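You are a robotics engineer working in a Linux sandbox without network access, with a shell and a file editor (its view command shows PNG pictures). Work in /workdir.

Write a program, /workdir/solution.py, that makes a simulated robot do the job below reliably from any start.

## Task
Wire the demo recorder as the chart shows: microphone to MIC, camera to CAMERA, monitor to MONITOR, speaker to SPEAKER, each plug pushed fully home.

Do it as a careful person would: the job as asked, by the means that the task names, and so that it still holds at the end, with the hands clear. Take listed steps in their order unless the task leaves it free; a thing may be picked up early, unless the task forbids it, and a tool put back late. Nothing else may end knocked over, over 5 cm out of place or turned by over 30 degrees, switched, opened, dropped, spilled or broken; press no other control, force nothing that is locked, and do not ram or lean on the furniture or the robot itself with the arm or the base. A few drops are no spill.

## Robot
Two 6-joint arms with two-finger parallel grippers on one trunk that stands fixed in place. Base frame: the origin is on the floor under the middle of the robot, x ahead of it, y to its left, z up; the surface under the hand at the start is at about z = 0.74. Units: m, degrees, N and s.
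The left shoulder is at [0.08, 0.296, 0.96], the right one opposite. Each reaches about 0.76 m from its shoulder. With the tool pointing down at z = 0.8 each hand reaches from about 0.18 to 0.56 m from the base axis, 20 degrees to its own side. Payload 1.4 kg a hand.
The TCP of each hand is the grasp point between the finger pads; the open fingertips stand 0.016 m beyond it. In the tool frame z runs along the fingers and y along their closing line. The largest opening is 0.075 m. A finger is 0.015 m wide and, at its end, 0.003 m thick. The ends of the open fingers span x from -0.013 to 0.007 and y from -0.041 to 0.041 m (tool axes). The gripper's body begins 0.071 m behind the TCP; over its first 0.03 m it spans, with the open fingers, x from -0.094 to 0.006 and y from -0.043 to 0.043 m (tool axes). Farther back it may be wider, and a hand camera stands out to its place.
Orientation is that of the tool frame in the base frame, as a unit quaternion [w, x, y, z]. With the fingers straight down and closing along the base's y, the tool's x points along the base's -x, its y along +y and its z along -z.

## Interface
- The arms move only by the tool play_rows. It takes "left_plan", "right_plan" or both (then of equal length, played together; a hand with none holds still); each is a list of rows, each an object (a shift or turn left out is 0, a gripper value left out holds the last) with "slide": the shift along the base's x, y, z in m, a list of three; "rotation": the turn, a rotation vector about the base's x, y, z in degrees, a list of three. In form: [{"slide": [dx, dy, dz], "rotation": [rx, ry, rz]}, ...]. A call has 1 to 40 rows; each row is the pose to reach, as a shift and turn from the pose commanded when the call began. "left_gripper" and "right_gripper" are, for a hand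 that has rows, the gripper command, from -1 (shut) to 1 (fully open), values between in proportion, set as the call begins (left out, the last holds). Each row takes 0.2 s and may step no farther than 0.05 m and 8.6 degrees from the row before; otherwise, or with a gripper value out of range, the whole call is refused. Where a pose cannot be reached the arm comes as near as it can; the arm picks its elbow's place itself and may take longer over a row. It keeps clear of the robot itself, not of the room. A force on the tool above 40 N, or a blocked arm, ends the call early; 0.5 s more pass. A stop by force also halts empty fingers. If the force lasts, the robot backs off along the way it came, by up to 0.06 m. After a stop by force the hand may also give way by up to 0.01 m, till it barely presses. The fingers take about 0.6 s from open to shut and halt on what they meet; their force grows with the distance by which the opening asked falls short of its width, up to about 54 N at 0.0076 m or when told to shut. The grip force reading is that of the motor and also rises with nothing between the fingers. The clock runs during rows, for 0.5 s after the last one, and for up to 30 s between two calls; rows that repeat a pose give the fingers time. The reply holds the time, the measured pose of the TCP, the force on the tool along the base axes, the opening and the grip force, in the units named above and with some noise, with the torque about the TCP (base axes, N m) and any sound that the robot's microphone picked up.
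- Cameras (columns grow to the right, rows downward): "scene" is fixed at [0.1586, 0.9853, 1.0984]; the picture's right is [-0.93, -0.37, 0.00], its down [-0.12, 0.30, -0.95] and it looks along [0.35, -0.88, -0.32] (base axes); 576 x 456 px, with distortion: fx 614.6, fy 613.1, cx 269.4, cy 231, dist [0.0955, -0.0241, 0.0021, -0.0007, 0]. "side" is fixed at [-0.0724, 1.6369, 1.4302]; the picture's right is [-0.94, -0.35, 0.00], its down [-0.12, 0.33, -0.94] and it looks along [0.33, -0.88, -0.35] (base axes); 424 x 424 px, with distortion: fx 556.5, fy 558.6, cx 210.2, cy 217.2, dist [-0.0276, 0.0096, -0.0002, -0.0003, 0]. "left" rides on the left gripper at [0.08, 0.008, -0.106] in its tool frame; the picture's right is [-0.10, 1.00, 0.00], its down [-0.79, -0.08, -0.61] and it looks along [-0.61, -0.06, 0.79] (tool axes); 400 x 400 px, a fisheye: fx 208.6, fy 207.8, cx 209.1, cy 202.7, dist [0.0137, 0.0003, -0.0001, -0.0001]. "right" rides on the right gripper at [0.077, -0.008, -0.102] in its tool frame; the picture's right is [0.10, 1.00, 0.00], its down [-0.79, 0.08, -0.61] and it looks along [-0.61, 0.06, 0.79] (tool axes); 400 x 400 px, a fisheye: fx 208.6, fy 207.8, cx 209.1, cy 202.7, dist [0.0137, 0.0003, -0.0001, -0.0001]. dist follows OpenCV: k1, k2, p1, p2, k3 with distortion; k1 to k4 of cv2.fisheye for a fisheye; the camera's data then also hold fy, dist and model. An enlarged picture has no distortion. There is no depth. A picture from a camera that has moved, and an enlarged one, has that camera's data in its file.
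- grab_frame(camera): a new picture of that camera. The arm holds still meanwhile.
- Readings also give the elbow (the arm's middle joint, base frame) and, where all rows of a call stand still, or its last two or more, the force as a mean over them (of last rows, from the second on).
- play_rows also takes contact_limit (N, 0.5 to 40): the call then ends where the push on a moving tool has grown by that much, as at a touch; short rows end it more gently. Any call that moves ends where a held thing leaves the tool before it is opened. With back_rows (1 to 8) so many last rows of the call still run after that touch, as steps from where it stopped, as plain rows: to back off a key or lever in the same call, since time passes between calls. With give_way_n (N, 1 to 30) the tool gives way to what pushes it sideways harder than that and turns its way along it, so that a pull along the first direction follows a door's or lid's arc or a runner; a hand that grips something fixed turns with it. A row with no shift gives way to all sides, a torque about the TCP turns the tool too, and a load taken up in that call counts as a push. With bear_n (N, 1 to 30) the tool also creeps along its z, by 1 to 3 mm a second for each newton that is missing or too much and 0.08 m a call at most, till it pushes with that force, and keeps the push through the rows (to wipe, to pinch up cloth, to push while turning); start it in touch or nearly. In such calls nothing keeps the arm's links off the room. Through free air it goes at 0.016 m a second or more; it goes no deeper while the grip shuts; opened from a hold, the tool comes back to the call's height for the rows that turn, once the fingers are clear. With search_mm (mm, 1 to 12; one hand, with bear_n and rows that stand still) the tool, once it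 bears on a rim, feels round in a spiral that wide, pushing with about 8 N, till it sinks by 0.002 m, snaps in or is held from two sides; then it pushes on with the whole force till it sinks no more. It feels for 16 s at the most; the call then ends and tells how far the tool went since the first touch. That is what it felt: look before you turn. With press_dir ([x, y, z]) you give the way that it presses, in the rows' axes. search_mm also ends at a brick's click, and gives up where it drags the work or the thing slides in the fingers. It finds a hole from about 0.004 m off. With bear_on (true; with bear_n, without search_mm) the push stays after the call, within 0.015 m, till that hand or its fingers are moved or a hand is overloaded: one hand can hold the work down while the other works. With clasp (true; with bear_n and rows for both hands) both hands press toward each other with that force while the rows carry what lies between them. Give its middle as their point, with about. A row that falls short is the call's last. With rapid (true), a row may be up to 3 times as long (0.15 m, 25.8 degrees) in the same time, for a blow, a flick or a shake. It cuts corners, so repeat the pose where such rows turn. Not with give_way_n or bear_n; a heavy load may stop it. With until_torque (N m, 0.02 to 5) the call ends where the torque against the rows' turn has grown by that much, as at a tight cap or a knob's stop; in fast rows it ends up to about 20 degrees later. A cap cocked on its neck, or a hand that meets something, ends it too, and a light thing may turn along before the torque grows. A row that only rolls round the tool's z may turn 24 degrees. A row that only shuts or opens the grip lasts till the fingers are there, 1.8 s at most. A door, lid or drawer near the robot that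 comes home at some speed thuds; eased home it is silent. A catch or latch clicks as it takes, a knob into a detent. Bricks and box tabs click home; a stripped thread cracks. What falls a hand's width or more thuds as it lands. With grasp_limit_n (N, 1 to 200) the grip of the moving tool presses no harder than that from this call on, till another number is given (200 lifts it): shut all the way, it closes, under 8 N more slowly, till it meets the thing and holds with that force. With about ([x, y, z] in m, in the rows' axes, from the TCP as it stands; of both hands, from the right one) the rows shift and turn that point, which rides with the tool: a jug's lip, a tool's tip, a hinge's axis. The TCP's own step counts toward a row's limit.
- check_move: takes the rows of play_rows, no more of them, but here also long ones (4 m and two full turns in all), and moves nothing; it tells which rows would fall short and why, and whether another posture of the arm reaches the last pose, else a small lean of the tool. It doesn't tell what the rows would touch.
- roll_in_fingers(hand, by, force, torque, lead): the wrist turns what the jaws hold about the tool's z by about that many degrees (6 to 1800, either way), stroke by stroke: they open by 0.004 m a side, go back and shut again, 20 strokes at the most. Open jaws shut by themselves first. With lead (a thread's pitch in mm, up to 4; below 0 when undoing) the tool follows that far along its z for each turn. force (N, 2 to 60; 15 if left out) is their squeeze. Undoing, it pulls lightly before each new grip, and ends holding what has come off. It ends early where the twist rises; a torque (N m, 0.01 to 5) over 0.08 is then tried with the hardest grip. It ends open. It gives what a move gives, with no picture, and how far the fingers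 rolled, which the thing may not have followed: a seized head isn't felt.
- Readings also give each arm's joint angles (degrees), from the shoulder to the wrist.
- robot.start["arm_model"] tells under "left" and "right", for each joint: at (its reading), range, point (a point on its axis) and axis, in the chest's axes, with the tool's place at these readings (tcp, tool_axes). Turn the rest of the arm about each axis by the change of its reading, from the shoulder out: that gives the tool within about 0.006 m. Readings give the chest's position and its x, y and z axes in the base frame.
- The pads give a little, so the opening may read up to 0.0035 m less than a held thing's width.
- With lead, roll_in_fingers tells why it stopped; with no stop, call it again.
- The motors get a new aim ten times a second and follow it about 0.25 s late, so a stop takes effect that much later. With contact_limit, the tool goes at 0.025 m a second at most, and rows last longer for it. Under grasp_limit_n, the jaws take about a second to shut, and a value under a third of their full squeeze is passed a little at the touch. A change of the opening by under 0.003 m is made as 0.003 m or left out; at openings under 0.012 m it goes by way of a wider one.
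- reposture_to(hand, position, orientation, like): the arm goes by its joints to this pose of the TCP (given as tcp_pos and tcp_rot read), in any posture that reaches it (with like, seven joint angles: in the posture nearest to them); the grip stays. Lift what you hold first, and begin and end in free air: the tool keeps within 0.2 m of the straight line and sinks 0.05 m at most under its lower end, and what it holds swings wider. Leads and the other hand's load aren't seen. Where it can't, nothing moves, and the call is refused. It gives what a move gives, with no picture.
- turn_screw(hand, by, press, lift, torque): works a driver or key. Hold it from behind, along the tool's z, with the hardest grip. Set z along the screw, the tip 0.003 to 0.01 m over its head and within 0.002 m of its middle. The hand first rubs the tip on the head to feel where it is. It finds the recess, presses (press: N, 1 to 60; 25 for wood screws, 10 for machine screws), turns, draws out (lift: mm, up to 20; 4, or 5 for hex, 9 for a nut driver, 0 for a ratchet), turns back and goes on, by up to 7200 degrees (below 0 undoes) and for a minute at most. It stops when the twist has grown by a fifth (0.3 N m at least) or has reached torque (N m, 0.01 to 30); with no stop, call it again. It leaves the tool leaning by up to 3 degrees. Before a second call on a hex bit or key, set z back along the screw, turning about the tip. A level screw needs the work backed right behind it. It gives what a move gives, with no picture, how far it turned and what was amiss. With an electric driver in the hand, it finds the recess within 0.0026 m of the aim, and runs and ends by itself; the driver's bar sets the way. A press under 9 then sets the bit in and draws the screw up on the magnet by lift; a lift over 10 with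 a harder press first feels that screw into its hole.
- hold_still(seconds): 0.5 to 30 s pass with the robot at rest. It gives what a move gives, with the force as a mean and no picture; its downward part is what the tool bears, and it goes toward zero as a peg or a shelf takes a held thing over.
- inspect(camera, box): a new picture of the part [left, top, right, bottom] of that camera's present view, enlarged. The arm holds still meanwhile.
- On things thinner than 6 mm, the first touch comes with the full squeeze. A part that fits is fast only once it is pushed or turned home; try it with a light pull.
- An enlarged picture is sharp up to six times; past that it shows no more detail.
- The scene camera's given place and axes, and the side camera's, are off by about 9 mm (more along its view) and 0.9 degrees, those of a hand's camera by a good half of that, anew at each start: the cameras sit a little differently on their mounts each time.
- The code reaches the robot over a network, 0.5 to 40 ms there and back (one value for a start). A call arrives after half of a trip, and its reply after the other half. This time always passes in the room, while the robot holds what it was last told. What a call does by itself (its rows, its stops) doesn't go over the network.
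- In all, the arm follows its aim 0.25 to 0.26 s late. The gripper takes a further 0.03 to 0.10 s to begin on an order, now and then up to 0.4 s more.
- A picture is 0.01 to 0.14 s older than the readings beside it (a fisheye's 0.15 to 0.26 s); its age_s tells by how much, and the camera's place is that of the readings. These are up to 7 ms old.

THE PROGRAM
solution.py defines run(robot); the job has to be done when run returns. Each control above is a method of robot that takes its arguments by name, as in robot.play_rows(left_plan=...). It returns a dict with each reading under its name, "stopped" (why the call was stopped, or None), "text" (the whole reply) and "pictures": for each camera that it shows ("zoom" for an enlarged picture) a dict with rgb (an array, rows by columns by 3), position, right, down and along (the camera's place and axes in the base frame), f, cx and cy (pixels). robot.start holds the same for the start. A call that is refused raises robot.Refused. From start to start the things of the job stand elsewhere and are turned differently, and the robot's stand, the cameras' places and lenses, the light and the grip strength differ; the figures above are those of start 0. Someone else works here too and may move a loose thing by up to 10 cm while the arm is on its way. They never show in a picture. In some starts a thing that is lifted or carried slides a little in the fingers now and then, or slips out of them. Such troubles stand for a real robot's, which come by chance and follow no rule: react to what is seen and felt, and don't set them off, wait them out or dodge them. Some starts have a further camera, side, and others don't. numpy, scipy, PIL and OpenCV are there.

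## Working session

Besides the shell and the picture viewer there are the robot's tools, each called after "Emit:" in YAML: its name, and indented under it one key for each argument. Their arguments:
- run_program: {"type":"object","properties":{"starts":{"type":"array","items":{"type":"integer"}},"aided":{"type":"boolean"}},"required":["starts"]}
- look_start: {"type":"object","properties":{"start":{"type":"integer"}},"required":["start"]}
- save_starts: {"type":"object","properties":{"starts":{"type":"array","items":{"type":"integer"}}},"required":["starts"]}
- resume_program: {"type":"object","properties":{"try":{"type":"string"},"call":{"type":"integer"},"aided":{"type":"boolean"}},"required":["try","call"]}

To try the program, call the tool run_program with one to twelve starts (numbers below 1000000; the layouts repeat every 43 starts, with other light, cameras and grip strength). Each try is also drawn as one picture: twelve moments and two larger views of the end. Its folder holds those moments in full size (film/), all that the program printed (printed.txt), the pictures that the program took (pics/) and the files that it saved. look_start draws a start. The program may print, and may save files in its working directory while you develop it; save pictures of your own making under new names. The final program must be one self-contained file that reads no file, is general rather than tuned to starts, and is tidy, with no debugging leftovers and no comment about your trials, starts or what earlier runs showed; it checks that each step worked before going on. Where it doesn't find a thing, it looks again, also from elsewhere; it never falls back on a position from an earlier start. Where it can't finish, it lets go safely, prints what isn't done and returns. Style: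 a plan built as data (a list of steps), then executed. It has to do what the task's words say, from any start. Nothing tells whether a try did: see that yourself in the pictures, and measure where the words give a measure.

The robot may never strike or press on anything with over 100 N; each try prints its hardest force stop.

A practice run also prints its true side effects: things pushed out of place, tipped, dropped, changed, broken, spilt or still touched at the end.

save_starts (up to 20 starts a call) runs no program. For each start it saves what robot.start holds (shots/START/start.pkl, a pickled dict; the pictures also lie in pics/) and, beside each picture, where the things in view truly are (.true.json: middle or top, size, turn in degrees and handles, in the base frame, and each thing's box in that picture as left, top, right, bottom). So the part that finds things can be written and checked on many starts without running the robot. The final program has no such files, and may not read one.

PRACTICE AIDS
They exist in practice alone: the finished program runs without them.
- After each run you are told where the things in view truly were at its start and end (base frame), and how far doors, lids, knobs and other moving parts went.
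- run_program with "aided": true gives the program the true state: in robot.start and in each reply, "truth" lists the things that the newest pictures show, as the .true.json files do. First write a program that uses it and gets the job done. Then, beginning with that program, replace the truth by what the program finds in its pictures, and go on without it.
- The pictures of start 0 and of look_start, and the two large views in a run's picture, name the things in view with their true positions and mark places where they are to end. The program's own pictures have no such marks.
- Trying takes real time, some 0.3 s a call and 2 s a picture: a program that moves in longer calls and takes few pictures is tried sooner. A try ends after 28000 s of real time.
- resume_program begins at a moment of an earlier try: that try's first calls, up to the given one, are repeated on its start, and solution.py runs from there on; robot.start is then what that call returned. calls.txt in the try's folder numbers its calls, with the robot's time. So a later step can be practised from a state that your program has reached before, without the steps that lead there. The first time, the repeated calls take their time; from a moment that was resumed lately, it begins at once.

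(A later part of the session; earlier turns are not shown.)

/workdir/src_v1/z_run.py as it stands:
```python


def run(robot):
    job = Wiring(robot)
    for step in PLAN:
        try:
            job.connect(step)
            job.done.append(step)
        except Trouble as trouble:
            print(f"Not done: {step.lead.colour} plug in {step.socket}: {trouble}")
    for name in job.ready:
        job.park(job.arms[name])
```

```bash
cd /workdir && cat src/a_geometry.py src/c_arm.py src/z_run.py
```

```text
"""Wires the demo recorder: four leads, eight plugs, each pushed home by the nearer arm.

All planning is done in the row frame: its origin lies on the bench under the middle of the recorder's
panel, x points into the devices, y to the left and z up. Lengths are in metres, headings in degrees.
Each arm learns where it truly is in that frame from the lettering on the panels.
"""
import functools
import itertools
from collections import namedtuple
from contextlib import suppress

import cv2
import numpy as np
from PIL import Image, ImageDraw, ImageFont
from scipy.spatial.transform import Rotation

BENCH_HEIGHT = 0.74
SOCKET_HEIGHT = 0.04
BENCH_EDGE, BENCH_SIDE = -0.205, 0.6
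# Boxes round the devices: their cases, the microphone, camera, monitor and speaker on them, and the chart behind.
FIXTURES = [((0, 0.125), (-0.298, 0.293), (0, 0.069)), ((0.032, 0.11), (0.238, 0.272), (0, 0.25)),
            ((0.042, 0.12), (0.14, 0.192), (0, 0.18)), ((0.055, 0.125), (-0.295, -0.115), (0, 0.15)),
            ((0.15, 0.35), (-0.25, 0.25), (0, 0.28))]
DEG = np.pi / 180


class Trouble(Exception):
    """A step did not work out."""


class Missed(Trouble):
    """The plug is still well held, but has not found its socket."""


# ---------------------------------------------------------------- geometry

def pose(position=(0, 0, 0), turn=(0, 0, 0)):
    """Rigid transform from a position and a rotation vector or matrix."""
    result = np.eye(4)
    turn = np.asarray(turn, float)
    result[:3, :3] = turn if turn.ndim == 2 else cv2.Rodrigues(turn)[0]
    result[:3, 3] = position
    return result


def inverse(frame):
    return pose(-frame[:3, 3] @ frame[:3, :3], frame[:3, :3].T)


def apply(frame, points):
    return np.asarray(points) @ frame[:3, :3].T + frame[:3, 3]


def gap(goal, now):
    """Shift and rotation vector that lead from one pose to another, in their common axes."""
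    return np.r_[goal[:3, 3] - now[:3, 3], Rotation.from_matrix(goal[:3, :3] @ now[:3, :3].T).as_rotvec()]


def level(x, y, z, heading):
    return pose((x, y, z), (0, 0, heading * DEG))


def heading_of(frame):
    return np.arctan2(frame[1, 0], frame[0, 0]) / DEG


def wrap(degrees):
    return (degrees + 180) % 360 - 180


def unit(vectors):
    return vectors / np.linalg.norm(vectors, axis=-1, keepdims=True)


def corners(xs, ys, zs):
    return np.array([(x, y, z) for x in xs for y in ys for z in zs], float)


def distance_to(boxes, points):
    """Least distance from the points to the boxes, below zero inside one."""
    boxes = np.asarray(boxes)
    outside = np.maximum(boxes[..., 0] - points[:, None], points[:, None] - boxes[..., 1])
    return (np.linalg.norm(np.maximum(outside, 0), axis=2) + np.minimum(outside.max(2), 0)).min()


def fit(residual, prior, covariance, start=None, outlier=3.0, rounds=8):
    """Robust Gauss-Newton fit of whitened residuals under a Gaussian prior: estimate and its covariance."""
    root = np.linalg.cholesky(covariance)
    now = np.zeros(len(prior)) if start is None else np.linalg.solve(root, start - prior)
    for turn in range(rounds):
        error = residual(prior + root @ now)
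        slope = np.array([residual(prior + root @ now + 1e-3 * column) - error for column in root.T]).T / 1e-3
        weight = 1 / (1 + (error / max(outlier, 2.5 * np.median(np.abs(error)))) ** 2)
        normal = slope.T @ (weight[:, None] * slope) + np.eye(len(prior))
        step = np.linalg.solve(normal, slope.T @ (weight * error) + now)
        now -= step
        if step @ normal @ step < 0.02:
            break
    return prior + root @ now, root @ np.linalg.inv(normal) @ root.T


class View:
    """A picture with its lens; `read` is the camera's pose as reported, `frame` the best known one."""

    def __init__(self, picture):
        self.rgb = np.asarray(picture["rgb"], np.float32)
        left, _, right = np.linalg.svd(np.array([picture["right"], picture["down"], picture["along"]], float).T)
        self.read = self.frame = pose(picture["position"], left @ right)
        self.focal = np.array([picture["f"], picture.get("fy", picture["f"])])
        self.centre = np.array([picture["cx"], picture["cy"]]) - 0.5
        self.size = np.array(self.rgb.shape[1::-1])
        self.model = picture.get("model")
        self.dist = picture.get("dist")

    def local(self, points):
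        return (np.asarray(points) - self.frame[:3, 3]) @ self.frame[:3, :3]

    def pixels(self, local):
        k = self.dist
        if self.model == "fisheye":
            radius = np.hypot(local[..., 0], local[..., 1]) + 1e-12
            angle = np.arctan2(radius, local[..., 2])
            bent = angle * np.polyval([k[3], k[2], k[1], k[0], 1], np.minimum(angle, 1.6) ** 2)
            flat = local[..., :2] * (bent / radius)[..., None]
        else:
            flat = local[..., :2] / np.maximum(local[..., 2:], 1e-4)
            if self.model:
                flat = flat * np.polyval([k[4], k[1], k[0], 1], np.minimum((flat ** 2).sum(-1), 1))[..., None]
        return flat * self.focal + self.centre

    def project(self, points):
        return self.pixels(self.local(points))

    def sees(self, points, margin=3):
        pixels = self.project(points)
        inside = ((pixels > margin) & (pixels < self.size - 1 - margin)).all(-1)
        if self.model == "fisheye":
            inside &= np.linalg.norm(pixels - self.size / 2, axis=-1) < 0.52 * self.size[0]
        return inside

    def sample(self, points, image=None):
        pixels = np.float32(self.project(points))
        return cv2.remap(self.rgb if image is None else image, pixels[..., 0], pixels[..., 1], cv2.INTER_LINEAR)

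    def cover(self, solids):
        """Mask of the pixels that these convex solids (arrays of corner points) cover."""
        mask = np.zeros(self.rgb.shape[:2], np.uint8)
        for solid in solids:
            local = self.local(solid)
            if self.model != "fisheye":
                local = local[local[:, 2] > 0.005]
            if len(local) > 2:
                outline = cv2.convexHull(np.int32(np.clip(self.pixels(local), -3000, 3000) * 8))
                cv2.fillConvexPoly(mask, outline, 1, shift=3)
        return mask > 0


class Chain:
    """Kinematics of one arm as its motors see it; joint angles in radians."""

    def __init__(self, model, chest):
        self.used = [k for k, axis in enumerate(model["axis"]) if np.any(axis)]
        self.rest = np.array(model["at"])[self.used] * DEG
        self.limits = np.array(model["range"])[self.used] * DEG
        self.points = apply(chest, model["point"])[self.used]
        self.axes = unit(np.array(model["axis"])[self.used]) @ chest[:3, :3].T
        left, _, right = np.linalg.svd(np.array(model["tool_axes"]).T)
        self.tool = chest @ pose(model["tcp"], left @ right)

    def forward(self, joints):
        """Pose of the tool, and a point on each joint's axis with its direction."""
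        frame, points, axes = np.eye(4), [], []
        for point, axis, angle in zip(self.points, self.axes, joints - self.rest):
            points.append(frame[:3, :3] @ point + frame[:3, 3])
            axes.append(frame[:3, :3] @ axis)
            turn = cv2.Rodrigues(axis * angle)[0]
            frame = frame @ pose(point - turn @ point, turn)
        return frame @ self.tool, np.array(points), np.array(axes)

    def solve(self, goal, joints):
        """Joint angles nearest to the goal, and by how much (m) they miss it."""
        for _ in range(40):
            tool, points, axes = self.forward(joints)
            error = gap(goal, tool) * [1, 1, 1, 0.2, 0.2, 0.2]
            if np.linalg.norm(error) < 2e-5:
                break
            slope = np.vstack([np.cross(axes, tool[:3, 3] - points).T, 0.2 * axes.T])
            step = np.linalg.solve(slope.T @ slope + (2e-5 + error @ error) * np.eye(6), slope.T @ error)
            moved = np.clip(joints + step / max(1, np.abs(step).max() / 0.4), *self.limits.T)
            if np.abs(moved - joints).max() < 2e-5:
                break
            joints = moved
        return joints, np.linalg.norm(error)

    def load(self, joints):
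        """Rough torque of gravity on each joint."""
        tool, points, axes = self.forward(joints)
        masses = ((1, points[1:3].mean(0), 1.2), (2, points[2:4].mean(0), 1.0), (3, points[4], 0.4),
                  (4, points[5], 0.35), (5, apply(tool, (-0.035, 0, -0.1)), 0.7))
        torque = np.zeros(6)
        for last, place, mass in masses:
            torque[:last + 1] += 9.81 * mass * np.cross(place - points, axes)[:last + 1, 2]
        return torque


# ---------------------------------------------------------------- an arm, its camera and its calibration

FULL_OPENING = 0.075
TILT = 32
# The grip frame sits where the fingertips hold a plug, x along the plug; the tool leans forward over it.
TOOL_IN_GRIP = pose(turn=(0, -TILT * DEG, 0)) @ pose(turn=np.diag([-1.0, 1, -1])) @ pose((0, 0, -0.012))
GRIP_IN_TOOL = inverse(TOOL_IN_GRIP)
FRICTION = np.array([0.37, 0.38, 0.36, 0.63, 0.63, 0.6]) * DEG
FRICTION_PER_LOAD = 0.1 * DEG
STIFFNESS = np.array([80, 80, 80, 10, 10, 10])
STAND_TOP = ((-0.3, 0.155), (-0.425, 0.425), (0, 0.83))
FINGERTIP = np.array([0.005, 0.0015, 0.016])

# Calibration: stand (shift, turn), joint offsets, joint sag, camera mount (shift, turn), play (shift, turn).
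STAND, OFFSETS, SAG, MOUNT, PLAY = (slice(k, k + 6) for k in range(0, 30, 6))
CALIBRATION_MEAN = np.r_[np.zeros(12), np.array([0, 0.04, 0.04, 0.6, 0.3, 0]) * DEG, np.zeros(12)]
CALIBRATION_SPREAD = np.r_[0.03, 0.03, 0.008, np.array([1.0, 1.2, 4]) * DEG,
                           np.array([0.1, 1.5, 1.5, 2.5, 2.5, 2.5]) * DEG,
                           np.array([0.01, 0.08, 0.08, 0.4, 0.7, 0.01]) * DEG,
                           0.005, 0.005, 0.01, np.full(3, 0.55 * DEG),
                           np.full(3, 0.0008), np.full(3, 0.25 * DEG)]


def grip_pose(x, y, z, heading, pitch=0, roll=0):
    """A pose of the grip frame; a positive pitch lifts its nose."""
    return pose((x, y, z), Rotation.from_euler("ZYX", (heading, -pitch, roll), degrees=True).as_matrix())


def hand_solids(opening, margin):
    """Convex solids, in the tool frame, that enclose the fingers and the gripper's body."""
    inner = opening / 2 - margin
    sections = ((0.016 + margin, -0.0055, 0.0065, 0.003), (-0.023, -0.043, 0.007, 0.016),
                (-0.037, -0.062, 0.007, 0.022), (-0.048, -0.095, 0.007, 0.026), (-0.07, -0.095, 0.007, 0.03))
    rings = [corners((front - margin, back + margin), (inner, inner + thickness + 2 * margin), (z,))
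             for z, front, back, thickness in sections]
    fingers = [np.vstack(pair) * (1, side, 1) for side in (1, -1) for pair in zip(rings, rings[1:])]
    slices = np.linspace(-0.06, 0.06, 5)
    return fingers + [corners((-0.094, 0.012 + margin), ys, (-0.2, -0.062 + margin)) for ys in zip(slices, slices[1:])]


@functools.lru_cache(None)
def hand_points(opening):
    """Points all over the hand, its wrist and its camera, in the tool frame."""
    solids = hand_solids(opening, 0.0)[:8] + [corners((-0.094, 0.006), (-0.045, 0.045), (-0.1, -0.062)),
                                              corners((-0.08, -0.008), (-0.036, 0.036), (-0.24, -0.1)),
                                              corners((0.065, 0.1), (-0.025, 0.025), (-0.125, -0.09))]
    shares = np.linspace(0, 1, 5)[:, None, None, None]
    points = [(solid[:, None] * shares + solid * (1 - shares)).reshape(-1, 3) for solid in solids]
    points = np.vstack(points)
    return points[np.unique(np.round(points / 0.008), axis=0, return_index=True)[1]]


def find_fingertip(view, tool, opening, side):
    """Pixel of one fingertip in an enlarged picture that shows it against the bench, or None."""
    tip = apply(tool, (FINGERTIP + (0, opening / 2, 0)) * (1, side, 1))
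    outward = unit(view.project(tip + 0.01 * tool[:3, 2]) - view.project(tip))
    image = cv2.GaussianBlur(view.rgb, (0, 0), 1.2)
    reach = np.dstack(np.meshgrid(*map(np.arange, view.size))) @ outward
    bench = np.median(image[reach > np.percentile(reach, 70), 0])
    dark = cv2.morphologyEx(np.uint8(image[..., 0] < 0.62 * bench), cv2.MORPH_OPEN, np.ones((3, 3)))
    count, labels = cv2.connectedComponents(dark)
    sizes = np.bincount(labels[reach < np.percentile(reach, 25)], minlength=count)[1:]
    if not sizes.size or not 0.03 < (labels == 1 + sizes.argmax()).mean() < 0.6:
        return None
    finger = labels == 1 + sizes.argmax()
    millimetre = view.focal[0] * 0.001 / view.local(tip)[2]
    end = reach[finger].max()
    nose = np.argwhere(finger & (reach > end - 1.5 * millimetre))[:, ::-1]
    if nose.min() < 3 or nose.max() > view.size[0] - 4 or np.ptp(nose[:, 0]) > 7 * millimetre:
        return None
    middle = nose.mean(0)
    return middle + outward * (end - middle @ outward)


class Arm:
    """One arm: where it truly is in the row frame, how to get it somewhere, and what its camera sees."""

    def __init__(self, robot, readings, name, obstacles):
        self.robot, self.readings, self.name, self.obstacles = robot, readings, name, obstacles
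        self.side = 1 if name == "left" else -1
        self.chain = Chain(readings["arm_model"][name],
                           pose(readings["chest position"], np.array(readings["chest axes"]).T))
        self.row = np.eye(4)
        self.state, self.covariance = CALIBRATION_MEAN.copy(), np.diag(CALIBRATION_SPREAD ** 2)
        self.camera = inverse(self.tool_read) @ View(readings["pictures"][name]).read
        self.aim, self.lead, self.sag = self.joints, np.zeros(6), np.zeros(6)
        self.heard_snap = False

    # -- readings

    def reading(self, what):
        return np.array(self.readings[f"{self.name}_{what}"], float)

    @property
    def opening(self):
        return float(self.reading("width"))

    @property
    def tool_read(self):
        return pose(self.reading("tcp_pos"), Rotation.from_quat(np.roll(self.reading("tcp_rot"), -1)).as_matrix())

    @property
    def joints(self):
        return self.chain.solve(self.tool_read, self.reading("joint angles")[self.chain.used] * DEG)[0]

    @property
    def grip(self):
        """True pose of the grip frame."""
        return self.model(self.joints)(self.state) @ GRIP_IN_TOOL

    # -- calibration

    def model(self, joints):
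        """The true pose of the tool at these joint readings, as a function of the calibration."""
        load, shoulder = self.chain.load(joints), pose(self.chain.points[0])
        before, after = inverse(self.row) @ shoulder, inverse(shoulder)

        def tool(state):
            bent = self.chain.forward(joints + state[OFFSETS] + state[SAG] * load)[0]
            return before @ pose(*state[STAND].reshape(2, 3)) @ after @ bent @ pose(*state[PLAY].reshape(2, 3))
        return tool

    def mount(self, state):
        """Pose of the camera in the tool frame."""
        return self.camera @ pose(*state[MOUNT].reshape(2, 3))

    def camera_model(self, view):
        joints = self.chain.solve(view.read @ inverse(self.camera), self.joints)[0]
        tool = self.model(joints)
        return lambda state: tool(state) @ self.mount(state)

    def forget_play(self, before):
        """After a move the play in the joints has settled anew, the more so the longer the move was."""
        step = gap(self.tool_read, before)
        keep = np.ones(len(self.state))
        keep[PLAY] = 0.93 * np.exp(-np.linalg.norm(step[:3]) / 0.15 - np.linalg.norm(step[3:]) / 0.7)
        self.state = self.state * keep
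        self.covariance = self.covariance * np.outer(keep, keep) + np.diag((1 - keep ** 2) * CALIBRATION_SPREAD ** 2)

    def register(self, views, search=0.005, least=4):
        """Refines the calibration on the lettering in pictures taken from one place; True if enough was seen."""
        camera, state = self.camera_model(views[0]), self.state.copy()
        for view in views:
            view.frame = camera(state)
        hidden = [self.hidden(view, 0.0) for view in views]
        if search > 0.008:
            state[:3] -= self.row[:3, :3] @ common_shift(views[0], search, hidden[0])[1]
        for radius in (0.012, 0.007, 0.004) if search > 0.008 else (search,):
            for view in views:
                view.frame = camera(state)
            found = [one for view, mask in zip(views, hidden) for one in sight_marks(view, radius, mask)]
            if len(found) < least:
                break
            state, covariance = fit(lambda trial: sighting_errors(camera(trial), found).ravel(),
                                    self.state, self.covariance, state)
        agreed = (np.linalg.norm(sighting_errors(camera(state), found), axis=1) < 3).sum() if found else 0
        good = agreed >= max(least, 0.6 * len(found))
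        if good:
            self.state, self.covariance = state, covariance
        for view in views:
            view.frame = camera(self.state)
        return good

    def grip_under_load(self, search):
        """Pose of the grip while it pushes and the arm bends, from a picture; None if too little is seen."""
        saved = self.state, self.covariance.copy()
        self.covariance[PLAY, PLAY] += np.diag(np.r_[np.full(3, 0.005), np.full(3, 1.5 * DEG)] ** 2)
        seen = self.register([self.look()], search)
        grip = self.grip if seen else None
        self.state, self.covariance = saved
        return grip

    def calibrate_fingertips(self):
        """Refines the camera's mount on the two open fingertips; True if both were seen where they can be."""
        found = []
        for side in (1, -1):
            tip = (FINGERTIP + (0, self.opening / 2, 0)) * (1, side, 1)
            view = self.zoom(apply(self.grip @ TOOL_IN_GRIP, tip), 0.024)
            pixel = find_fingertip(view, view.frame @ inverse(self.mount(self.state)), self.opening, side)
            if pixel is None:
                return False
            found.append(Sighting(tip, unit(np.r_[(pixel - view.centre) / view.focal, 1]), 0.002))
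        state, covariance = fit(lambda trial: sighting_errors(self.mount(trial), found).ravel(),
                                self.state, self.covariance, outlier=100)
        change = (state - self.state)[MOUNT]
        if change @ np.linalg.solve(self.covariance[MOUNT, MOUNT], change) > 30:
            return False
        self.state, self.covariance = state, covariance
        return True

    # -- pictures

    def placed(self, picture):
        view = View(picture)
        view.frame = self.camera_model(view)(self.state)
        return view

    def look(self):
        return self.placed(self.robot.grab_frame(camera=self.name)["pictures"][self.name])

    def zoom(self, point, radius):
        """An enlarged picture of a ball about a point."""
        lens = View(self.readings["pictures"][self.name])
        lens.frame = self.grip @ TOOL_IN_GRIP @ self.mount(self.state)
        half = np.clip(lens.focal[0] * radius / np.linalg.norm(lens.local(point)), 24, 120)
        x, y = np.clip(lens.project(point), half + 1, lens.size - half - 1)
        box = [int(round(edge)) for edge in (x - half, y - half, x + half, y + half)]
        return self.placed(self.robot.inspect(camera=self.name, box=box)["pictures"]["zoom"])

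    def hidden(self, view, margin):
        """Mask of the pixels that the hand itself covers in its own picture."""
        tool = view.frame @ inverse(self.mount(self.state))
        return view.cover(apply(tool, solid) for solid in hand_solids(self.opening, margin))

    # -- motion

    def joints_for(self, grip, near=None):
        """Joint readings at which the grip truly has this pose, and by how much (m) they miss it."""
        joints = self.joints if near is None else near
        for _ in range(2):
            error = inverse(self.model(joints)(self.state) @ inverse(self.chain.forward(joints)[0]))
            joints, miss = self.chain.solve(error @ grip @ TOOL_IN_GRIP, joints)
        return joints, miss

    def command(self, call, **arguments):
        before = self.tool_read
        reply = call(**arguments)
        self.readings.update({key: value for key, value in reply.items() if key != "pictures"})
        self.forget_play(before)
        return reply

    def play(self, rows, opening=None, **options):
        if opening is not None:
            options[f"{self.name}_gripper"] = float(np.clip(2 * opening / FULL_OPENING - 1, -1, 1))
        plan = [{"slide": row[:3].tolist(), "rotation": (row[3:] / DEG).tolist()} for row in rows]
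        return self.command(self.robot.play_rows, **{f"{self.name}_plan": plan}, **options)

    def follow(self, targets, rest=2, **options):
        """Sends the motors through these aims (joint angles), with what the arm sags added."""
        aims = [self.chain.forward(self.aim)[0]]
        for target in targets:
            before, self.aim = self.aim, target + self.sag
            step = gap(self.chain.forward(self.aim)[0], aims[-1])
            parts = int(max(np.linalg.norm(step[:3]) / 0.042, np.linalg.norm(step[3:]) / (7.8 * DEG))) + 1
            aims += [self.chain.forward(aim)[0] for aim in np.linspace(before, self.aim, parts + 1)[1:]]
        aims += aims[-1:] * rest
        while len(aims) > 1:
            count = next((k for k in range(2, len(aims)) if k > 40
                          or np.linalg.norm(gap(aims[k], aims[0])[3:]) > 150 * DEG), len(aims))
            reply = self.play([gap(goal, aims[0]) for goal in aims[1:count]], **options)
            self.heard_snap |= "snap" in reply["text"]
            if reply["stopped"] or "out of reach" in reply["text"]:
                self.aim, self.lead = self.joints, np.zeros(6)
                raise Trouble(f"the {self.name} arm was stopped: {reply['stopped'] or 'out of reach'}")
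            aims = aims[count - 1:]

    def led(self, path):
        """Aims for a list of joint readings: each joint is led by its friction in the way that it moves."""
        anchor, aims = self.joints, []
        friction = FRICTION + FRICTION_PER_LOAD * np.abs(self.chain.load(path[-1]))
        for joints in path:
            moving = np.abs(joints - anchor) > 0.08 * DEG
            self.lead = np.where(moving, np.sign(joints - anchor) * friction, self.lead)
            anchor = np.where(moving, joints, anchor)
            aims.append(anchor + self.lead)
        return aims

    def drive(self, path, touching=False, **options):
        """Follows a list of joint readings; where it ends in free air, it notes how much the arm sags there."""
        self.follow(self.led(path), **options)
        if not touching and np.abs(self.joints - path[-1]).max() < 3 * DEG:
            self.sag = self.sag + 0.85 * (path[-1] - self.joints)

    def strain(self, point, force):
        """How far the aim has to lie beyond the joints for this force (row frame) at a point of the hand."""
        _, points, axes = self.chain.forward(self.joints)
        to_read = self.tool_read @ GRIP_IN_TOOL @ inverse(self.grip)
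        return np.cross(axes, apply(to_read, point) - points) @ to_read[:3, :3] @ force / STIFFNESS

    def relax(self):
        self.follow([self.joints])
        self.lead = np.zeros(6)

    def azimuth(self, point):
        """The heading from the shoulder to a point."""
        aside = np.asarray(point)[:2] - apply(inverse(self.row), self.chain.points[0])[:2]
        return np.arctan2(aside[1], aside[0]) / DEG

    def numbers(self, grip):
        """The arguments of grip_pose for a pose, with the heading that lies within the wrist's half turn."""
        heading, dip, roll = Rotation.from_matrix(grip[:3, :3]).as_euler("ZYX", degrees=True)
        ahead = self.azimuth(grip[:3, 3])
        return np.r_[grip[:3, 3], ahead + wrap(heading - ahead), -dip, roll]

    def clearance(self, grip, opening):
        """Distance from the hand to the devices and the plugs in them."""
        return distance_to(self.obstacles, apply(grip @ TOOL_IN_GRIP, hand_points(round(opening, 3))))

    def reach(self, grip, near=None, spare=0.0):
        """Joint readings for a pose, or None if the arm can't take it with so much (m) to spare."""
        joints, miss = self.joints_for(grip, near)
        tool = self.chain.forward(joints)[0]
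        camera = apply(tool, self.camera[:3, 3])
        free = min(distance_to([STAND_TOP], camera[None]) - 0.033, distance_to([STAND_TOP], tool[None, :3, 3]) - 0.055,
                   np.linalg.norm((camera - self.chain.points[0])[:2]) - 0.09,
                   0.3 * (np.minimum(joints - self.chain.limits[:, 0], self.chain.limits[:, 1] - joints).min() - DEG),
                   0.1 * (joints[2] - 20 * DEG))
        return joints if miss < 0.0005 and free > spare else None

    def route(self, goals, stride=0.024, margin=0.012):
        """Joint readings along straight lines through these poses, eased at the end; None if the way is not free."""
        stops, opening = [self.numbers(self.grip)], self.opening
        margin = min(margin, *(self.clearance(grip, opening) - 0.002 for grip in (self.grip, goals[-1])))
        for goal in map(self.numbers, goals):
            length = max(np.linalg.norm((goal - stops[-1])[:3]), 0.27 * DEG * np.linalg.norm((goal - stops[-1])[3:]))
            stops += list(np.linspace(stops[-1], goal, int(length / stride) + 2)[1:])
        if length > 0.008:
            stops[-1:] = [stops[-2] + share * (stops[-1] - stops[-2]) for share in (0.6, 0.9, 1)]
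        path = [self.joints]
        for stop in stops[1:]:
            grip = grip_pose(*stop)
            path.append(self.reach(grip, path[-1], -0.002) if self.clearance(grip, opening) > margin else None)
            if path[-1] is None:
                return None
        return path[1:]

    def go(self, *goals, stride=0.024, **options):
        path = self.route(goals, stride)
        if path is None:
            raise Trouble("the way is not free")
        self.drive(path, **options)

    def travel(self, goal, **options):
        """Goes to a pose by way of the free air over the bench."""
        start, end = self.numbers(self.grip), self.numbers(goal)
        middle = (start + end) / 2
        for height, vias in [(height, vias) for height in (0.075, 0.11, 0.16) for vias in
                             ([], [np.r_[-0.13, middle[1:4], -20, 0]], [np.r_[-0.08, middle[1:4], -10, 0]],
                              [np.r_[-0.13, start[1:4], -20, 0], np.r_[-0.13, end[1:4], -20, 0]])]:
            stops = [np.r_[stop[:2], max(stop[2], height), stop[3:]] for stop in (start, *vias, end)]
            path = self.route([grip_pose(*stop) for stop in stops[int(start[2] >= height):]]
                              + [goal] * int(end[2] < height))
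            if path is not None:
                return self.drive(path, **options)
        raise Trouble("no way leads there")

    def set_opening(self, opening, **options):
        self.play([np.zeros(6)] * 4, opening, **options)


def run(robot):
    job = Wiring(robot)
    for step in PLAN:
        try:
            if step.stage is None and not any(earlier.lead is step.lead for earlier in job.done):
                raise Trouble("the lead's other plug is not in")
            job.connect(step)
            job.done.append(step)
        except Trouble as trouble:
            print(f"Not done: {step.lead.colour} plug in {step.socket}: {trouble}")
    for name in job.ready:
        job.park(job.arms[name])
```

```bash
cd /workdir && sed -n 160,195p src/e_job.py; cat src/d_plugs.py; cat dev/trace.py; cat tools/s.sh tools/t.sh tools/build.sh
```

```text
    def in_the_way(self, arm, step, plug):
        """Whether the neighbouring lead lies where the fingers will close on this plug, or where it is to be laid."""
        view = arm.look()
        hidden, half = self.masked(arm, view), step.lead.body[0] / 2 + 0.011
        near = [plastic_on(view, step.neighbour, hidden, plug, xs, (-width, width))
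                for xs, width in (((-0.02, BODY_END - 0.002), half), ((-0.055, -0.02), 0.01))]
        return (sum((patch > 0.6).sum() for patch in near) > 25
                or any(score > 0.6 and abs(other[1, 3]) < abs(step.stage) + 0.06
                       for score, other in spot_plugs(view, step.neighbour, hidden)))

    # -- taking and laying down

    def choose_grasp(self, arm, lead, plug, flips, pitches, rolls, skews):
        """The least awkward free and reachable pose of the grip on a lying plug, or None."""
        options = itertools.product(flips, pitches, rolls, skews)
        for flip, pitch, roll, skew in sorted(options, key=lambda option: 2.5 * abs(option[2]) + abs(option[3])):
            x, y, _ = apply(plug, (0 if flip else 0.001 - PINCH, 0, 0))
            grip = on_bench(grip_pose(x, y, 0, heading_of(plug) + flip + skew, pitch, roll))
            if (all(arm.clearance(raised(grip, height), self.span(lead)) > 0.004 for height in (0, 0.04, 0.07))
                    and all(arm.reach(raised(grip, height), spare=0.006) is not None for height in (0, 0.07))):
                return grip
        return None

    def any_grasp(self, arm, lead, plug):
        """A pose of the grip in which a plug can at least be moved, from its front if that can be done."""
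        grip = self.choose_grasp(arm, lead, plug, (180, 0), (-24, -32, -12, 0, 10, -45), (0, 12, -12, 24, -24),
                                 (0, 7, -7, 14, -14, 21, -21, 32, -32, 45, -45))
        if grip is None:
            raise Trouble(f"the {lead.colour} plug is out of reach")
        return grip

    @staticmethod
    def span(lead):
        return lead.body[0] + 0.016

    @staticmethod


# ---------------------------------------------------------------- the plugs and how they are seen

# A plug's frame sits in the middle of its body, x toward the pin. Sections are (width, height).
# A pin that has sunk deeper than `entry` is in its socket, not on the rim.
Lead = namedtuple("Lead", "colour body pin pin_length entry")
RED = Lead("red", (0.0147, 0.0147), (0.0063, 0.0063), 0.030, 0.0028)
GREY = Lead("grey", (0.021, 0.012), (0.014, 0.0045), 0.009, 0.0011)
BLACK = Lead("black", (0.021, 0.012), (0.014, 0.0045), 0.009, 0.0011)
GREEN = Lead("green", (0.012, 0.012), (0.0035, 0.0035), 0.014, 0.0018)
BODY_END, RELIEF_END = 0.016, -0.026
EDGE_KERNEL = np.float32([[1, 2, 3, 4, 5, 0, -5, -4, -3, -2, -1]]) / 15


def ring(x, width, height):
    """Points round a cross-section: a circle, or a rectangle with rounded corners."""
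    angle = np.arange(24) * 15 * DEG + 7.5 * DEG
    round_part = np.c_[np.cos(angle), np.sin(angle)]
    radius = width / 2 if width == height else 0.0016
    return np.c_[np.full(24, x), np.sign(round_part) * (np.array([width, height]) / 2 - radius) + radius * round_part]


def plug_solids(lead):
    """Body, strain relief and pin, as convex solids."""
    tip, blunt = BODY_END + lead.pin_length, np.array(lead.pin) - 0.4 * lead.pin[1]
    edge = 0.0003 if lead.body[0] == lead.body[1] else 0.0011
    return (np.vstack([ring(end * (BODY_END - inset), *(np.array(lead.body) - 2 * (edge - inset)))
                       for end in (1, -1) for inset in (0, edge)]),
            np.vstack([ring(RELIEF_END, 0.0055, 0.0055), ring(-BODY_END, 0.008, 0.008)]),
            np.vstack([ring(BODY_END, *lead.pin), ring(tip - 0.3 * lead.pin[1], *lead.pin), ring(tip, *blunt)]))


def ramp(values, low, high):
    return np.float32(np.clip((values - low) / (high - low), 0, 1))


def tones_of(view):
    return np.log(cv2.GaussianBlur(view.rgb, (0, 0), 1.0 if view.model is None else 0.5) + 10)


def likeness(view, lead, hidden):
    """Per pixel, from 0 to 1: how much it looks like this lead's plastic, and how little like the bench."""
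    tones = tones_of(view)
    free = tones[~hidden & (view.rgb.sum(2) > 150)][::7]
    warmth = np.where(abs(free[:, 0] - free[:, 1] - 0.12) < 0.22, free[:, 0] - free[:, 2], -1)
    wood = np.median(free[warmth >= np.percentile(warmth, 75) - 0.08], axis=0)
    red, green, blue = (tones - wood).transpose(2, 0, 1)
    neutral = ramp(blue - red, 0.06, 0.26)
    plain = ramp(abs(red - green), 0.5, 0.3)
    plastic = {"red": ramp(red - green + 0.7 * np.maximum(blue - green, 0), 0.12, 0.42),
               "green": ramp(green - red, 0.15, 0.45),
               "grey": neutral * plain * ramp(green, -0.95, -0.7),
               "black": ramp(red, -0.55, -1.0) * plain}[lead.colour]
    return plastic, np.max([plastic, neutral, ramp(red, -0.55, -0.9)], axis=0)


def outline(view, solids, plug, hidden):
    """Points of the plug (in its frame) on its silhouette, their outward normals in the picture, and their solids."""
    shapes = [np.float32(view.project(apply(plug, solid))) for solid in solids]
    hulls = [cv2.convexHull(shape, returnPoints=False)[:, 0] for shape in shapes]
    spacing = 0.0012 * view.focal[0] / np.linalg.norm(view.local(plug[:3, 3]))
    found = []
    for part, (solid, shape, hull) in enumerate(zip(solids, shapes, hulls)):
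        closed = np.r_[hull, hull[0]]
        run = np.r_[0, np.cumsum(np.linalg.norm(np.diff(shape[closed], axis=0), axis=1))]
        for place in np.arange(spacing / 2, run[-1], spacing):
            edge = np.searchsorted(run, place) - 1
            share = (place - run[edge]) / (run[edge + 1] - run[edge])
            first, second = closed[edge:edge + 2]
            pixel = shape[first] + share * (shape[second] - shape[first])
            normal = unit((shape[second] - shape[first])[::-1] * (1, -1))
            normal *= np.sign(normal @ (pixel - shape.mean(0)))
            beyond = pixel + 0.7 * spacing * normal
            if not (0 <= beyond.min() and (beyond < view.size - 1).all()) or hidden[int(beyond[1]), int(beyond[0])]:
                continue
            if all(cv2.pointPolygonTest(shapes[other][hulls[other]], beyond.tolist(), False) < 0
                   for other in range(len(solids)) if other != part):
                found.append((solid[first] + share * (solid[second] - solid[first]), normal, part))
    return [np.array(column) for column in zip(*found)] if len(found) > 8 else None


def fit_plug(view, lead, guess, spread, hidden, reaches=(0.005, 0.003, 0.0015, 0.001)):
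    """Fits a plug's silhouette to a picture: its pose, and the share of the silhouette that was found there."""
    images, solids = (*likeness(view, lead, hidden), tones_of(view)), plug_solids(lead)
    step = 0.0002 * view.focal[0] / np.linalg.norm(view.local(guess[:3, 3]))
    state, agreed, prior = np.zeros(7), 0, np.diag(np.r_[spread, step] ** 2)
    for reach in reaches:
        edge = outline(view, solids, guess @ pose(state[:3], state[3:6]), hidden)
        if edge is None:
            return guess, 0
        points, normals, parts = edge

        def pixels(trial):
            return view.project(apply(guess @ pose(trial[:3], trial[3:6]), points)) + trial[6] * normals

        offsets = np.arange(-int(reach / 0.0002) - 5, int(reach / 0.0002) + 6) * step
        lines = np.float32(pixels(state)[:, None] + offsets[:, None] * normals[:, None])
        plastic, foreign, tones = (cv2.filter2D(cv2.remap(image, lines[..., 0], lines[..., 1], cv2.INTER_LINEAR,
                                                          borderMode=cv2.BORDER_REPLICATE), -1, EDGE_KERNEL)[:, 5:-5]
                                   for image in images)
        contrast = np.abs(tones).max(2)
        drops = 0.65 * np.where(parts[:, None] == 2, foreign, plastic) + 0.55 * contrast / (contrast + 0.15)
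        offsets = offsets[5:-5]
        best = (drops * (1 - 0.3 * (offsets / offsets[-1]) ** 2)).argmax(1)
        near = np.maximum(drops, 0) ** 2 * (abs(offsets - offsets[best][:, None]) < 2.5 * step) + 1e-9
        seen = pixels(state) + (near @ offsets / near.sum(1))[:, None] * normals
        weight = ramp(drops.max(1), 0.12, 0.5) * np.where(parts == 2, 0.6, 1)

        def errors(trial):
            return ((pixels(trial) - seen) * normals).sum(1) / (1.5 * step)

        state = fit(lambda trial: errors(trial) * weight, np.zeros(7), prior, state, 2.0, 4)[0]
        agreed = np.mean(((abs(errors(state)) < 2.2) * (weight > 0.25))[parts < 2]) if (parts < 2).any() else 0
    return guess @ pose(state[:3], state[3:6]), agreed


def plastic_on(view, lead, hidden, frame, xs, ys):
    """Map of this lead's plastic on a patch of a frame's xy plane, in steps of 1 mm; one half where it is hidden."""
    x, y = np.mgrid[slice(*xs, 0.001), slice(*ys, 0.001)]
    points = apply(frame, np.dstack([x, y, 0 * x]))
    shown = view.sees(points) & (view.sample(points, np.float32(hidden)) == 0)
    return np.where(shown, view.sample(points, likeness(view, lead, hidden)[0]), 0.5)


def spot_plugs(view, lead, hidden):
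    """Likely poses of this lead's plugs on the bench, with their scores, best first."""
    step, half = 0.001, 30
    x, y = np.mgrid[-0.22:0.22:step, -0.22:0.22:step]
    plane = np.dstack([x + view.frame[0, 3], y + view.frame[1, 3], np.full_like(x, lead.body[1] / 2)])
    steep = unit(view.frame[:3, 3] - plane)[..., 2] > 0.5
    shown = np.float32(view.sees(plane) & steep & (view.sample(plane, np.float32(hidden)) == 0))
    plastic, foreign = (view.sample(plane, image) * shown for image in likeness(view, lead, hidden))
    foreign = np.maximum(0.4 * (1 - shown), 0.5 * (foreign + plastic))
    offsets = np.dstack(np.mgrid[-half:half + 1, -half:half + 1] * step)
    scores = []
    for heading in range(0, 360, 10):
        ahead, aside = (offsets @ level(0, 0, 0, heading)[:2, :2]).transpose(2, 0, 1)
        aside = abs(aside) - lead.body[0] / 2
        body = (abs(ahead) < BODY_END) & (aside < 0)
        relief = (ahead < -BODY_END) & (ahead > RELIEF_END - 0.003) & (aside < 0.003 - lead.body[0] / 2)
        around = (abs(ahead) < 0.027) & (aside < 0.009) & (aside > 0.003)
        around |= (abs(abs(ahead) - 0.023) < 0.004) & (aside > 0.006 - lead.body[0] / 2) & (aside < 0.003) & (ahead < 0)
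        around |= (abs(ahead - (0.028 if lead is GREY else 0.023)) < 0.004) & (aside < 0.003)
        scores.append(cv2.filter2D(plastic, -1, np.float32(0.85 * body / body.sum() + 0.15 * relief / relief.sum()))
                      - cv2.filter2D(foreign, -1, np.float32(around / around.sum())))
    on_top = (plane[..., 0] > BENCH_EDGE + 0.003) & (abs(plane[..., 1]) < BENCH_SIDE - 0.003)
    best, turn, found = np.max(scores, axis=0) * on_top, np.argmax(scores, axis=0), []
    while best.max() > 0.4 and len(found) < 4:
        at = np.unravel_index(best.argmax(), best.shape)
        found.append((best[at], level(*plane[at], 10 * turn[at])))
        best[np.linalg.norm(plane - plane[at], axis=2) < 0.04] = 0
    return found


# ======================= development tracing (not part of the final program)
import pickle, time, os, traceback, functools as _ft
np.set_printoptions(suppress=True, linewidth=200, precision=1)
_LOG = open('trace.txt', 'w'); KEEP = []; _R = {}
def say(*a): print('%4d' % len(_R['r'].log), *a, file=_LOG, flush=True)
def show(T): return 'None' if T is None else '(%.1f %.1f %.1f | %.1f %.1f %.1f)' % (*T[:3, 3] * 1000, *Rotation.from_matrix(T[:3, :3]).as_euler('ZYX', degrees=True))
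def g6(d): return d * [1e3, 1e3, 1e3, 57.3, 57.3, 57.3]
class Recorder:
    def __init__(self, robot, offset=0):
        self._r = robot; self.start = robot.start; self.Refused = robot.Refused; self.log = [None] * offset
    def __getattr__(self, name):
        f = getattr(self._r, name)
        def call(**k):
            r = f(**k); self.log.append((name, k, {a: b for a, b in r.items() if a != 'pictures'}))
            odd = [l for l in r.get('text', '').split('\n') if l and not l.startswith(('clock', 'left_', 'right_', 'chest')) and 'joints allow' not in l and not l.startswith('stops so far')]
            if odd and name not in ('grab_frame', 'inspect', 'check_move'): say('   [%s]' % name, ' | '.join(odd))
            return r
        return call
def keep(tag, view, **k):
    d = dict(view.__dict__); d['rgb'] = cv2.imencode('.jpg', np.uint8(view.rgb), [cv2.IMWRITE_JPEG_QUALITY, 97, cv2.IMWRITE_JPEG_SAMPLING_FACTOR, cv2.IMWRITE_JPEG_SAMPLING_FACTOR_444])[1]
    if 'hidden' in k: k['hidden'] = np.packbits(k['hidden'])
    KEEP.append(dict(tag=tag, call=len(_R['r'].log), view=d, **k)); return len(KEEP) - 1
def wrap_(owner, name, after=None, before=None):
    f = owner[name] if isinstance(owner, dict) else getattr(owner, name)
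    @_ft.wraps(f)
    def g(*a, **k):
        _R.setdefault('stack', []).append(name)
        try:
            c = before(*a, **k) if before else None
            r = f(*a, **k)
            if after: after(r, c, *a, **k)
            return r
        except Trouble as t:
            if not getattr(t, 'said', 0): say('!!', '/'.join(_R['stack']), t); t.said = 1
            raise
        finally: _R['stack'].pop()
    if isinstance(owner, dict): owner[name] = g
    else: setattr(owner, name, g)
def caller(): return _R['stack'][-2] if len(_R['stack']) > 1 else ''
def _fit(r, c, view, lead, guess, spread, hidden, *a, **k):
    i = keep(caller(), view, P=r[0], guess=guess, lead=lead.colour, hidden=hidden, spread=spread)
    say('  fit#%d' % i, caller(), show(r[0]), 'q %.2f' % r[1], 'rel', show(inverse(guess) @ r[0]))
def _spot(r, c, view, lead, hidden):
    i = keep('spot', view, P=r[0][1] if r else None, lead=lead.colour, hidden=hidden); say('  spot#%d' % i, [('%.2f' % s, '%.0f %.0f %.0f' % (*P[:2, 3] * 1000, heading_of(P))) for s, P in r])
def _reg(r, c, arm, views, *a, **k):
    d = g6(gap(arm.grip, c))
    if not r or caller() in ('find_devices', 'calibrate'): say('  reg#%d' % keep('reg', views[0], hidden=arm.hidden(views[0], 0.0)), caller(), r, d)
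def scene(tag='scene'):
    keep(tag, View(_R['r'].grab_frame(camera='scene')['pictures']['scene']))
def snap(job, name):
    d = dict(job.__dict__); d.pop('robot'); d['calls'] = len(_R['r'].log)
    d['arms'] = {n: {k: (dict(v.__dict__) if k == 'chain' else v) for k, v in a.__dict__.items() if k != 'robot'} for n, a in job.arms.items()}
    d['done'] = [s.socket for s in job.done]; d['lodged'] = [s.socket for s in job.lodged]; d['set_aside'] = [k.colour for k in job.set_aside]; d['last_seen'] = {k.colour: v for k, v in job.last_seen.items()}
    pickle.dump(d, open(f'snap_{name}.pkl', 'wb'))
def restore(job, path):
    d = pickle.load(open(path, 'rb')); _R['r'].log = [None] * d.pop('calls')
    for n, v in d['arms'].items():
        c = Chain.__new__(Chain); c.__dict__.update(v['chain']); v['chain'] = c
        a = Arm.__new__(Arm); a.__dict__.update(v); a.robot = _R['r']; d['arms'][n] = a
    d['done'] = [s for s in PLAN if s.socket in d['done']]; d['lodged'] = {s for s in PLAN if s.socket in d['lodged']}; d['last_seen'] = {s.lead: d['last_seen'][s.lead.colour] for s in PLAN if s.lead.colour in d['last_seen']}
    d['set_aside'] = {s.lead for s in PLAN if s.lead.colour in d.get('set_aside', ())}
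    job.__dict__.update(d); job.robot = _R['r']
G = globals()
wrap_(G, 'fit_plug', _fit); wrap_(G, 'spot_plugs', _spot)
wrap_(G, 'guess_rows', lambda r, c, v: say('  rows', [show(x) for x in r]))
wrap_(Arm, 'register', _reg, lambda arm, *a, **k: arm.grip)
wrap_(Arm, 'calibrate_fingertips', lambda r, c, arm: say('  tips', r, g6(arm.state[MOUNT])))
for n in ('go', 'travel', 'grip_under_load'): wrap_(Arm, n)
for n in ('find_devices', 'identify', 'survey', 'look_down', 'insert', 'carry', 'lay_down', 'let_go', 'park', 'push_again', 'attempt'): wrap_(Wiring, n)
wrap_(Wiring, 'see_hold', lambda r, c, *a: say(' hold', show(r)))
wrap_(Wiring, 'measure_hold')
wrap_(Wiring, 'in_the_way', lambda r, c, *a: say(' in the way', r))
wrap_(Wiring, 'lay_aside', lambda r, c, job, arm, lead, p: (say(' laid aside', show(arm.grip)), job.survey(arm, lead, (-0.05, arm.side * 0.45), 0.17)))
wrap_(Wiring, 'seen_in_socket', lambda r, c, *a: say(' in socket', show(r)))
wrap_(Wiring, 'calibrate', lambda r, c, job, arm: (say('calibrated', arm.name, 'row', show(job.row)), snap(job, 'cal_' + arm.name)))
wrap_(Wiring, 'connect', lambda r, c, job, step: (say('DONE', step.socket), job.seen_in_socket(job.arms[step.hand], step)), lambda job, step: (say('== step', step.socket), snap(job, step.socket)))
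wrap_(Wiring, 'find_plug', lambda r, c, *a: say(' plug', show(r)))
wrap_(Wiring, 'take', lambda r, c, job, arm, lead, plug, grip: say(' took at', show(grip), 'w %.1f' % (arm.opening * 1000)))
wrap_(Wiring, 'turn_round', lambda r, c, job, arm, *a: say(' laid', show(arm.grip)))
wrap_(Wiring, 'recover', None, lambda job, arm, step: (say(' recover w %.1f' % (arm.opening * 1000)), keep('recover', arm.look())))
wrap_(Wiring, 'push', lambda r, c, job, arm, tip, seen, places, forces: _R.update(push='F %.0f f %s w %.1f' % (np.max(forces), arm.reading('force').round(), arm.opening * 1000) + (' from %s' % ((seen[:3, 3] - places[0]) * 1000) if caller() == 'touch' else '')))
wrap_(Wiring, 'feel', lambda r, c, *a: say('  ' + caller(), show(r), _R.pop('push', '')))
for n in ('enter', 'press_home', 'touch'): wrap_(Wiring, n)
RESUME = globals().get('RESUME')
if globals().get('ONLY'): PLAN[:] = [s for s in PLAN if s.hand == ONLY]
_init = Wiring.__init__
def _new(self, robot):
    if RESUME: restore(self, RESUME); PLAN[:] = [s for s in PLAN if s not in self.done]
    else: _init(self, robot)
    _R['job'] = self
Wiring.__init__ = _new
_run = run
def run(robot):
    _R['r'] = robot = Recorder(robot); t0 = time.time()
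    try: _run(robot)
    except Exception: traceback.print_exc(file=_LOG); raise
    finally:
        say('real %.0f s cpu %.0f s' % (time.time() - t0, time.process_time()))
        pickle.dump(KEEP, open('keep.pkl', 'wb')); pickle.dump(robot.log, open('log.pkl', 'wb'))
#!/bin/bash
# s.sh RUN SOCKET [lines]: condensed trace from a step on
a=$(grep "== step $2" /workdir/runs/$1/trace.txt | head -1 | awk '{print $1}')
W=${W:-140} /workdir/tools/t.sh $1 $a | sed -n "/== step $2/,\$p" | grep -v "press_home (\|see_hold (\|seen_in_socket (\|^ *[0-9]* spot#[0-9]* \[\]" | head -${3:-40}
#!/bin/bash
# t.sh RUN [from-call] [to-call]: short trace
f=$(ls -d /workdir/runs/$1 /workdir/runs/$1* 2>/dev/null | sort | head -1)/trace.txt
awk -v a=${2:-0} -v b=${3:-99999} '$1+0>=a && $1+0<=b && $1 ~ /^[0-9]+$/' $f | grep -v "identify (" | grep -v " reg \[" | grep -v "calibrate True" | grep -v "take False\|survey False" | sed 's/ rows F/ F/; s/read \[[^]]*\]//; s/  */ /g; s/the commanded pose is now the measured one//; s/the left arm was stopped://; s/the right arm was stopped://' | cut -c1-${W:-150}
#!/bin/bash
# build.sh [extra files]: concatenate src parts (+ extras) into solution.py and dev/lib.py
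cd /workdir; cat src/[a-y]_*.py > dev/lib.py; cat dev/lib.py "$@" > solution.py; python3 -c "import ast;ast.parse(open('solution.py').read())"
```

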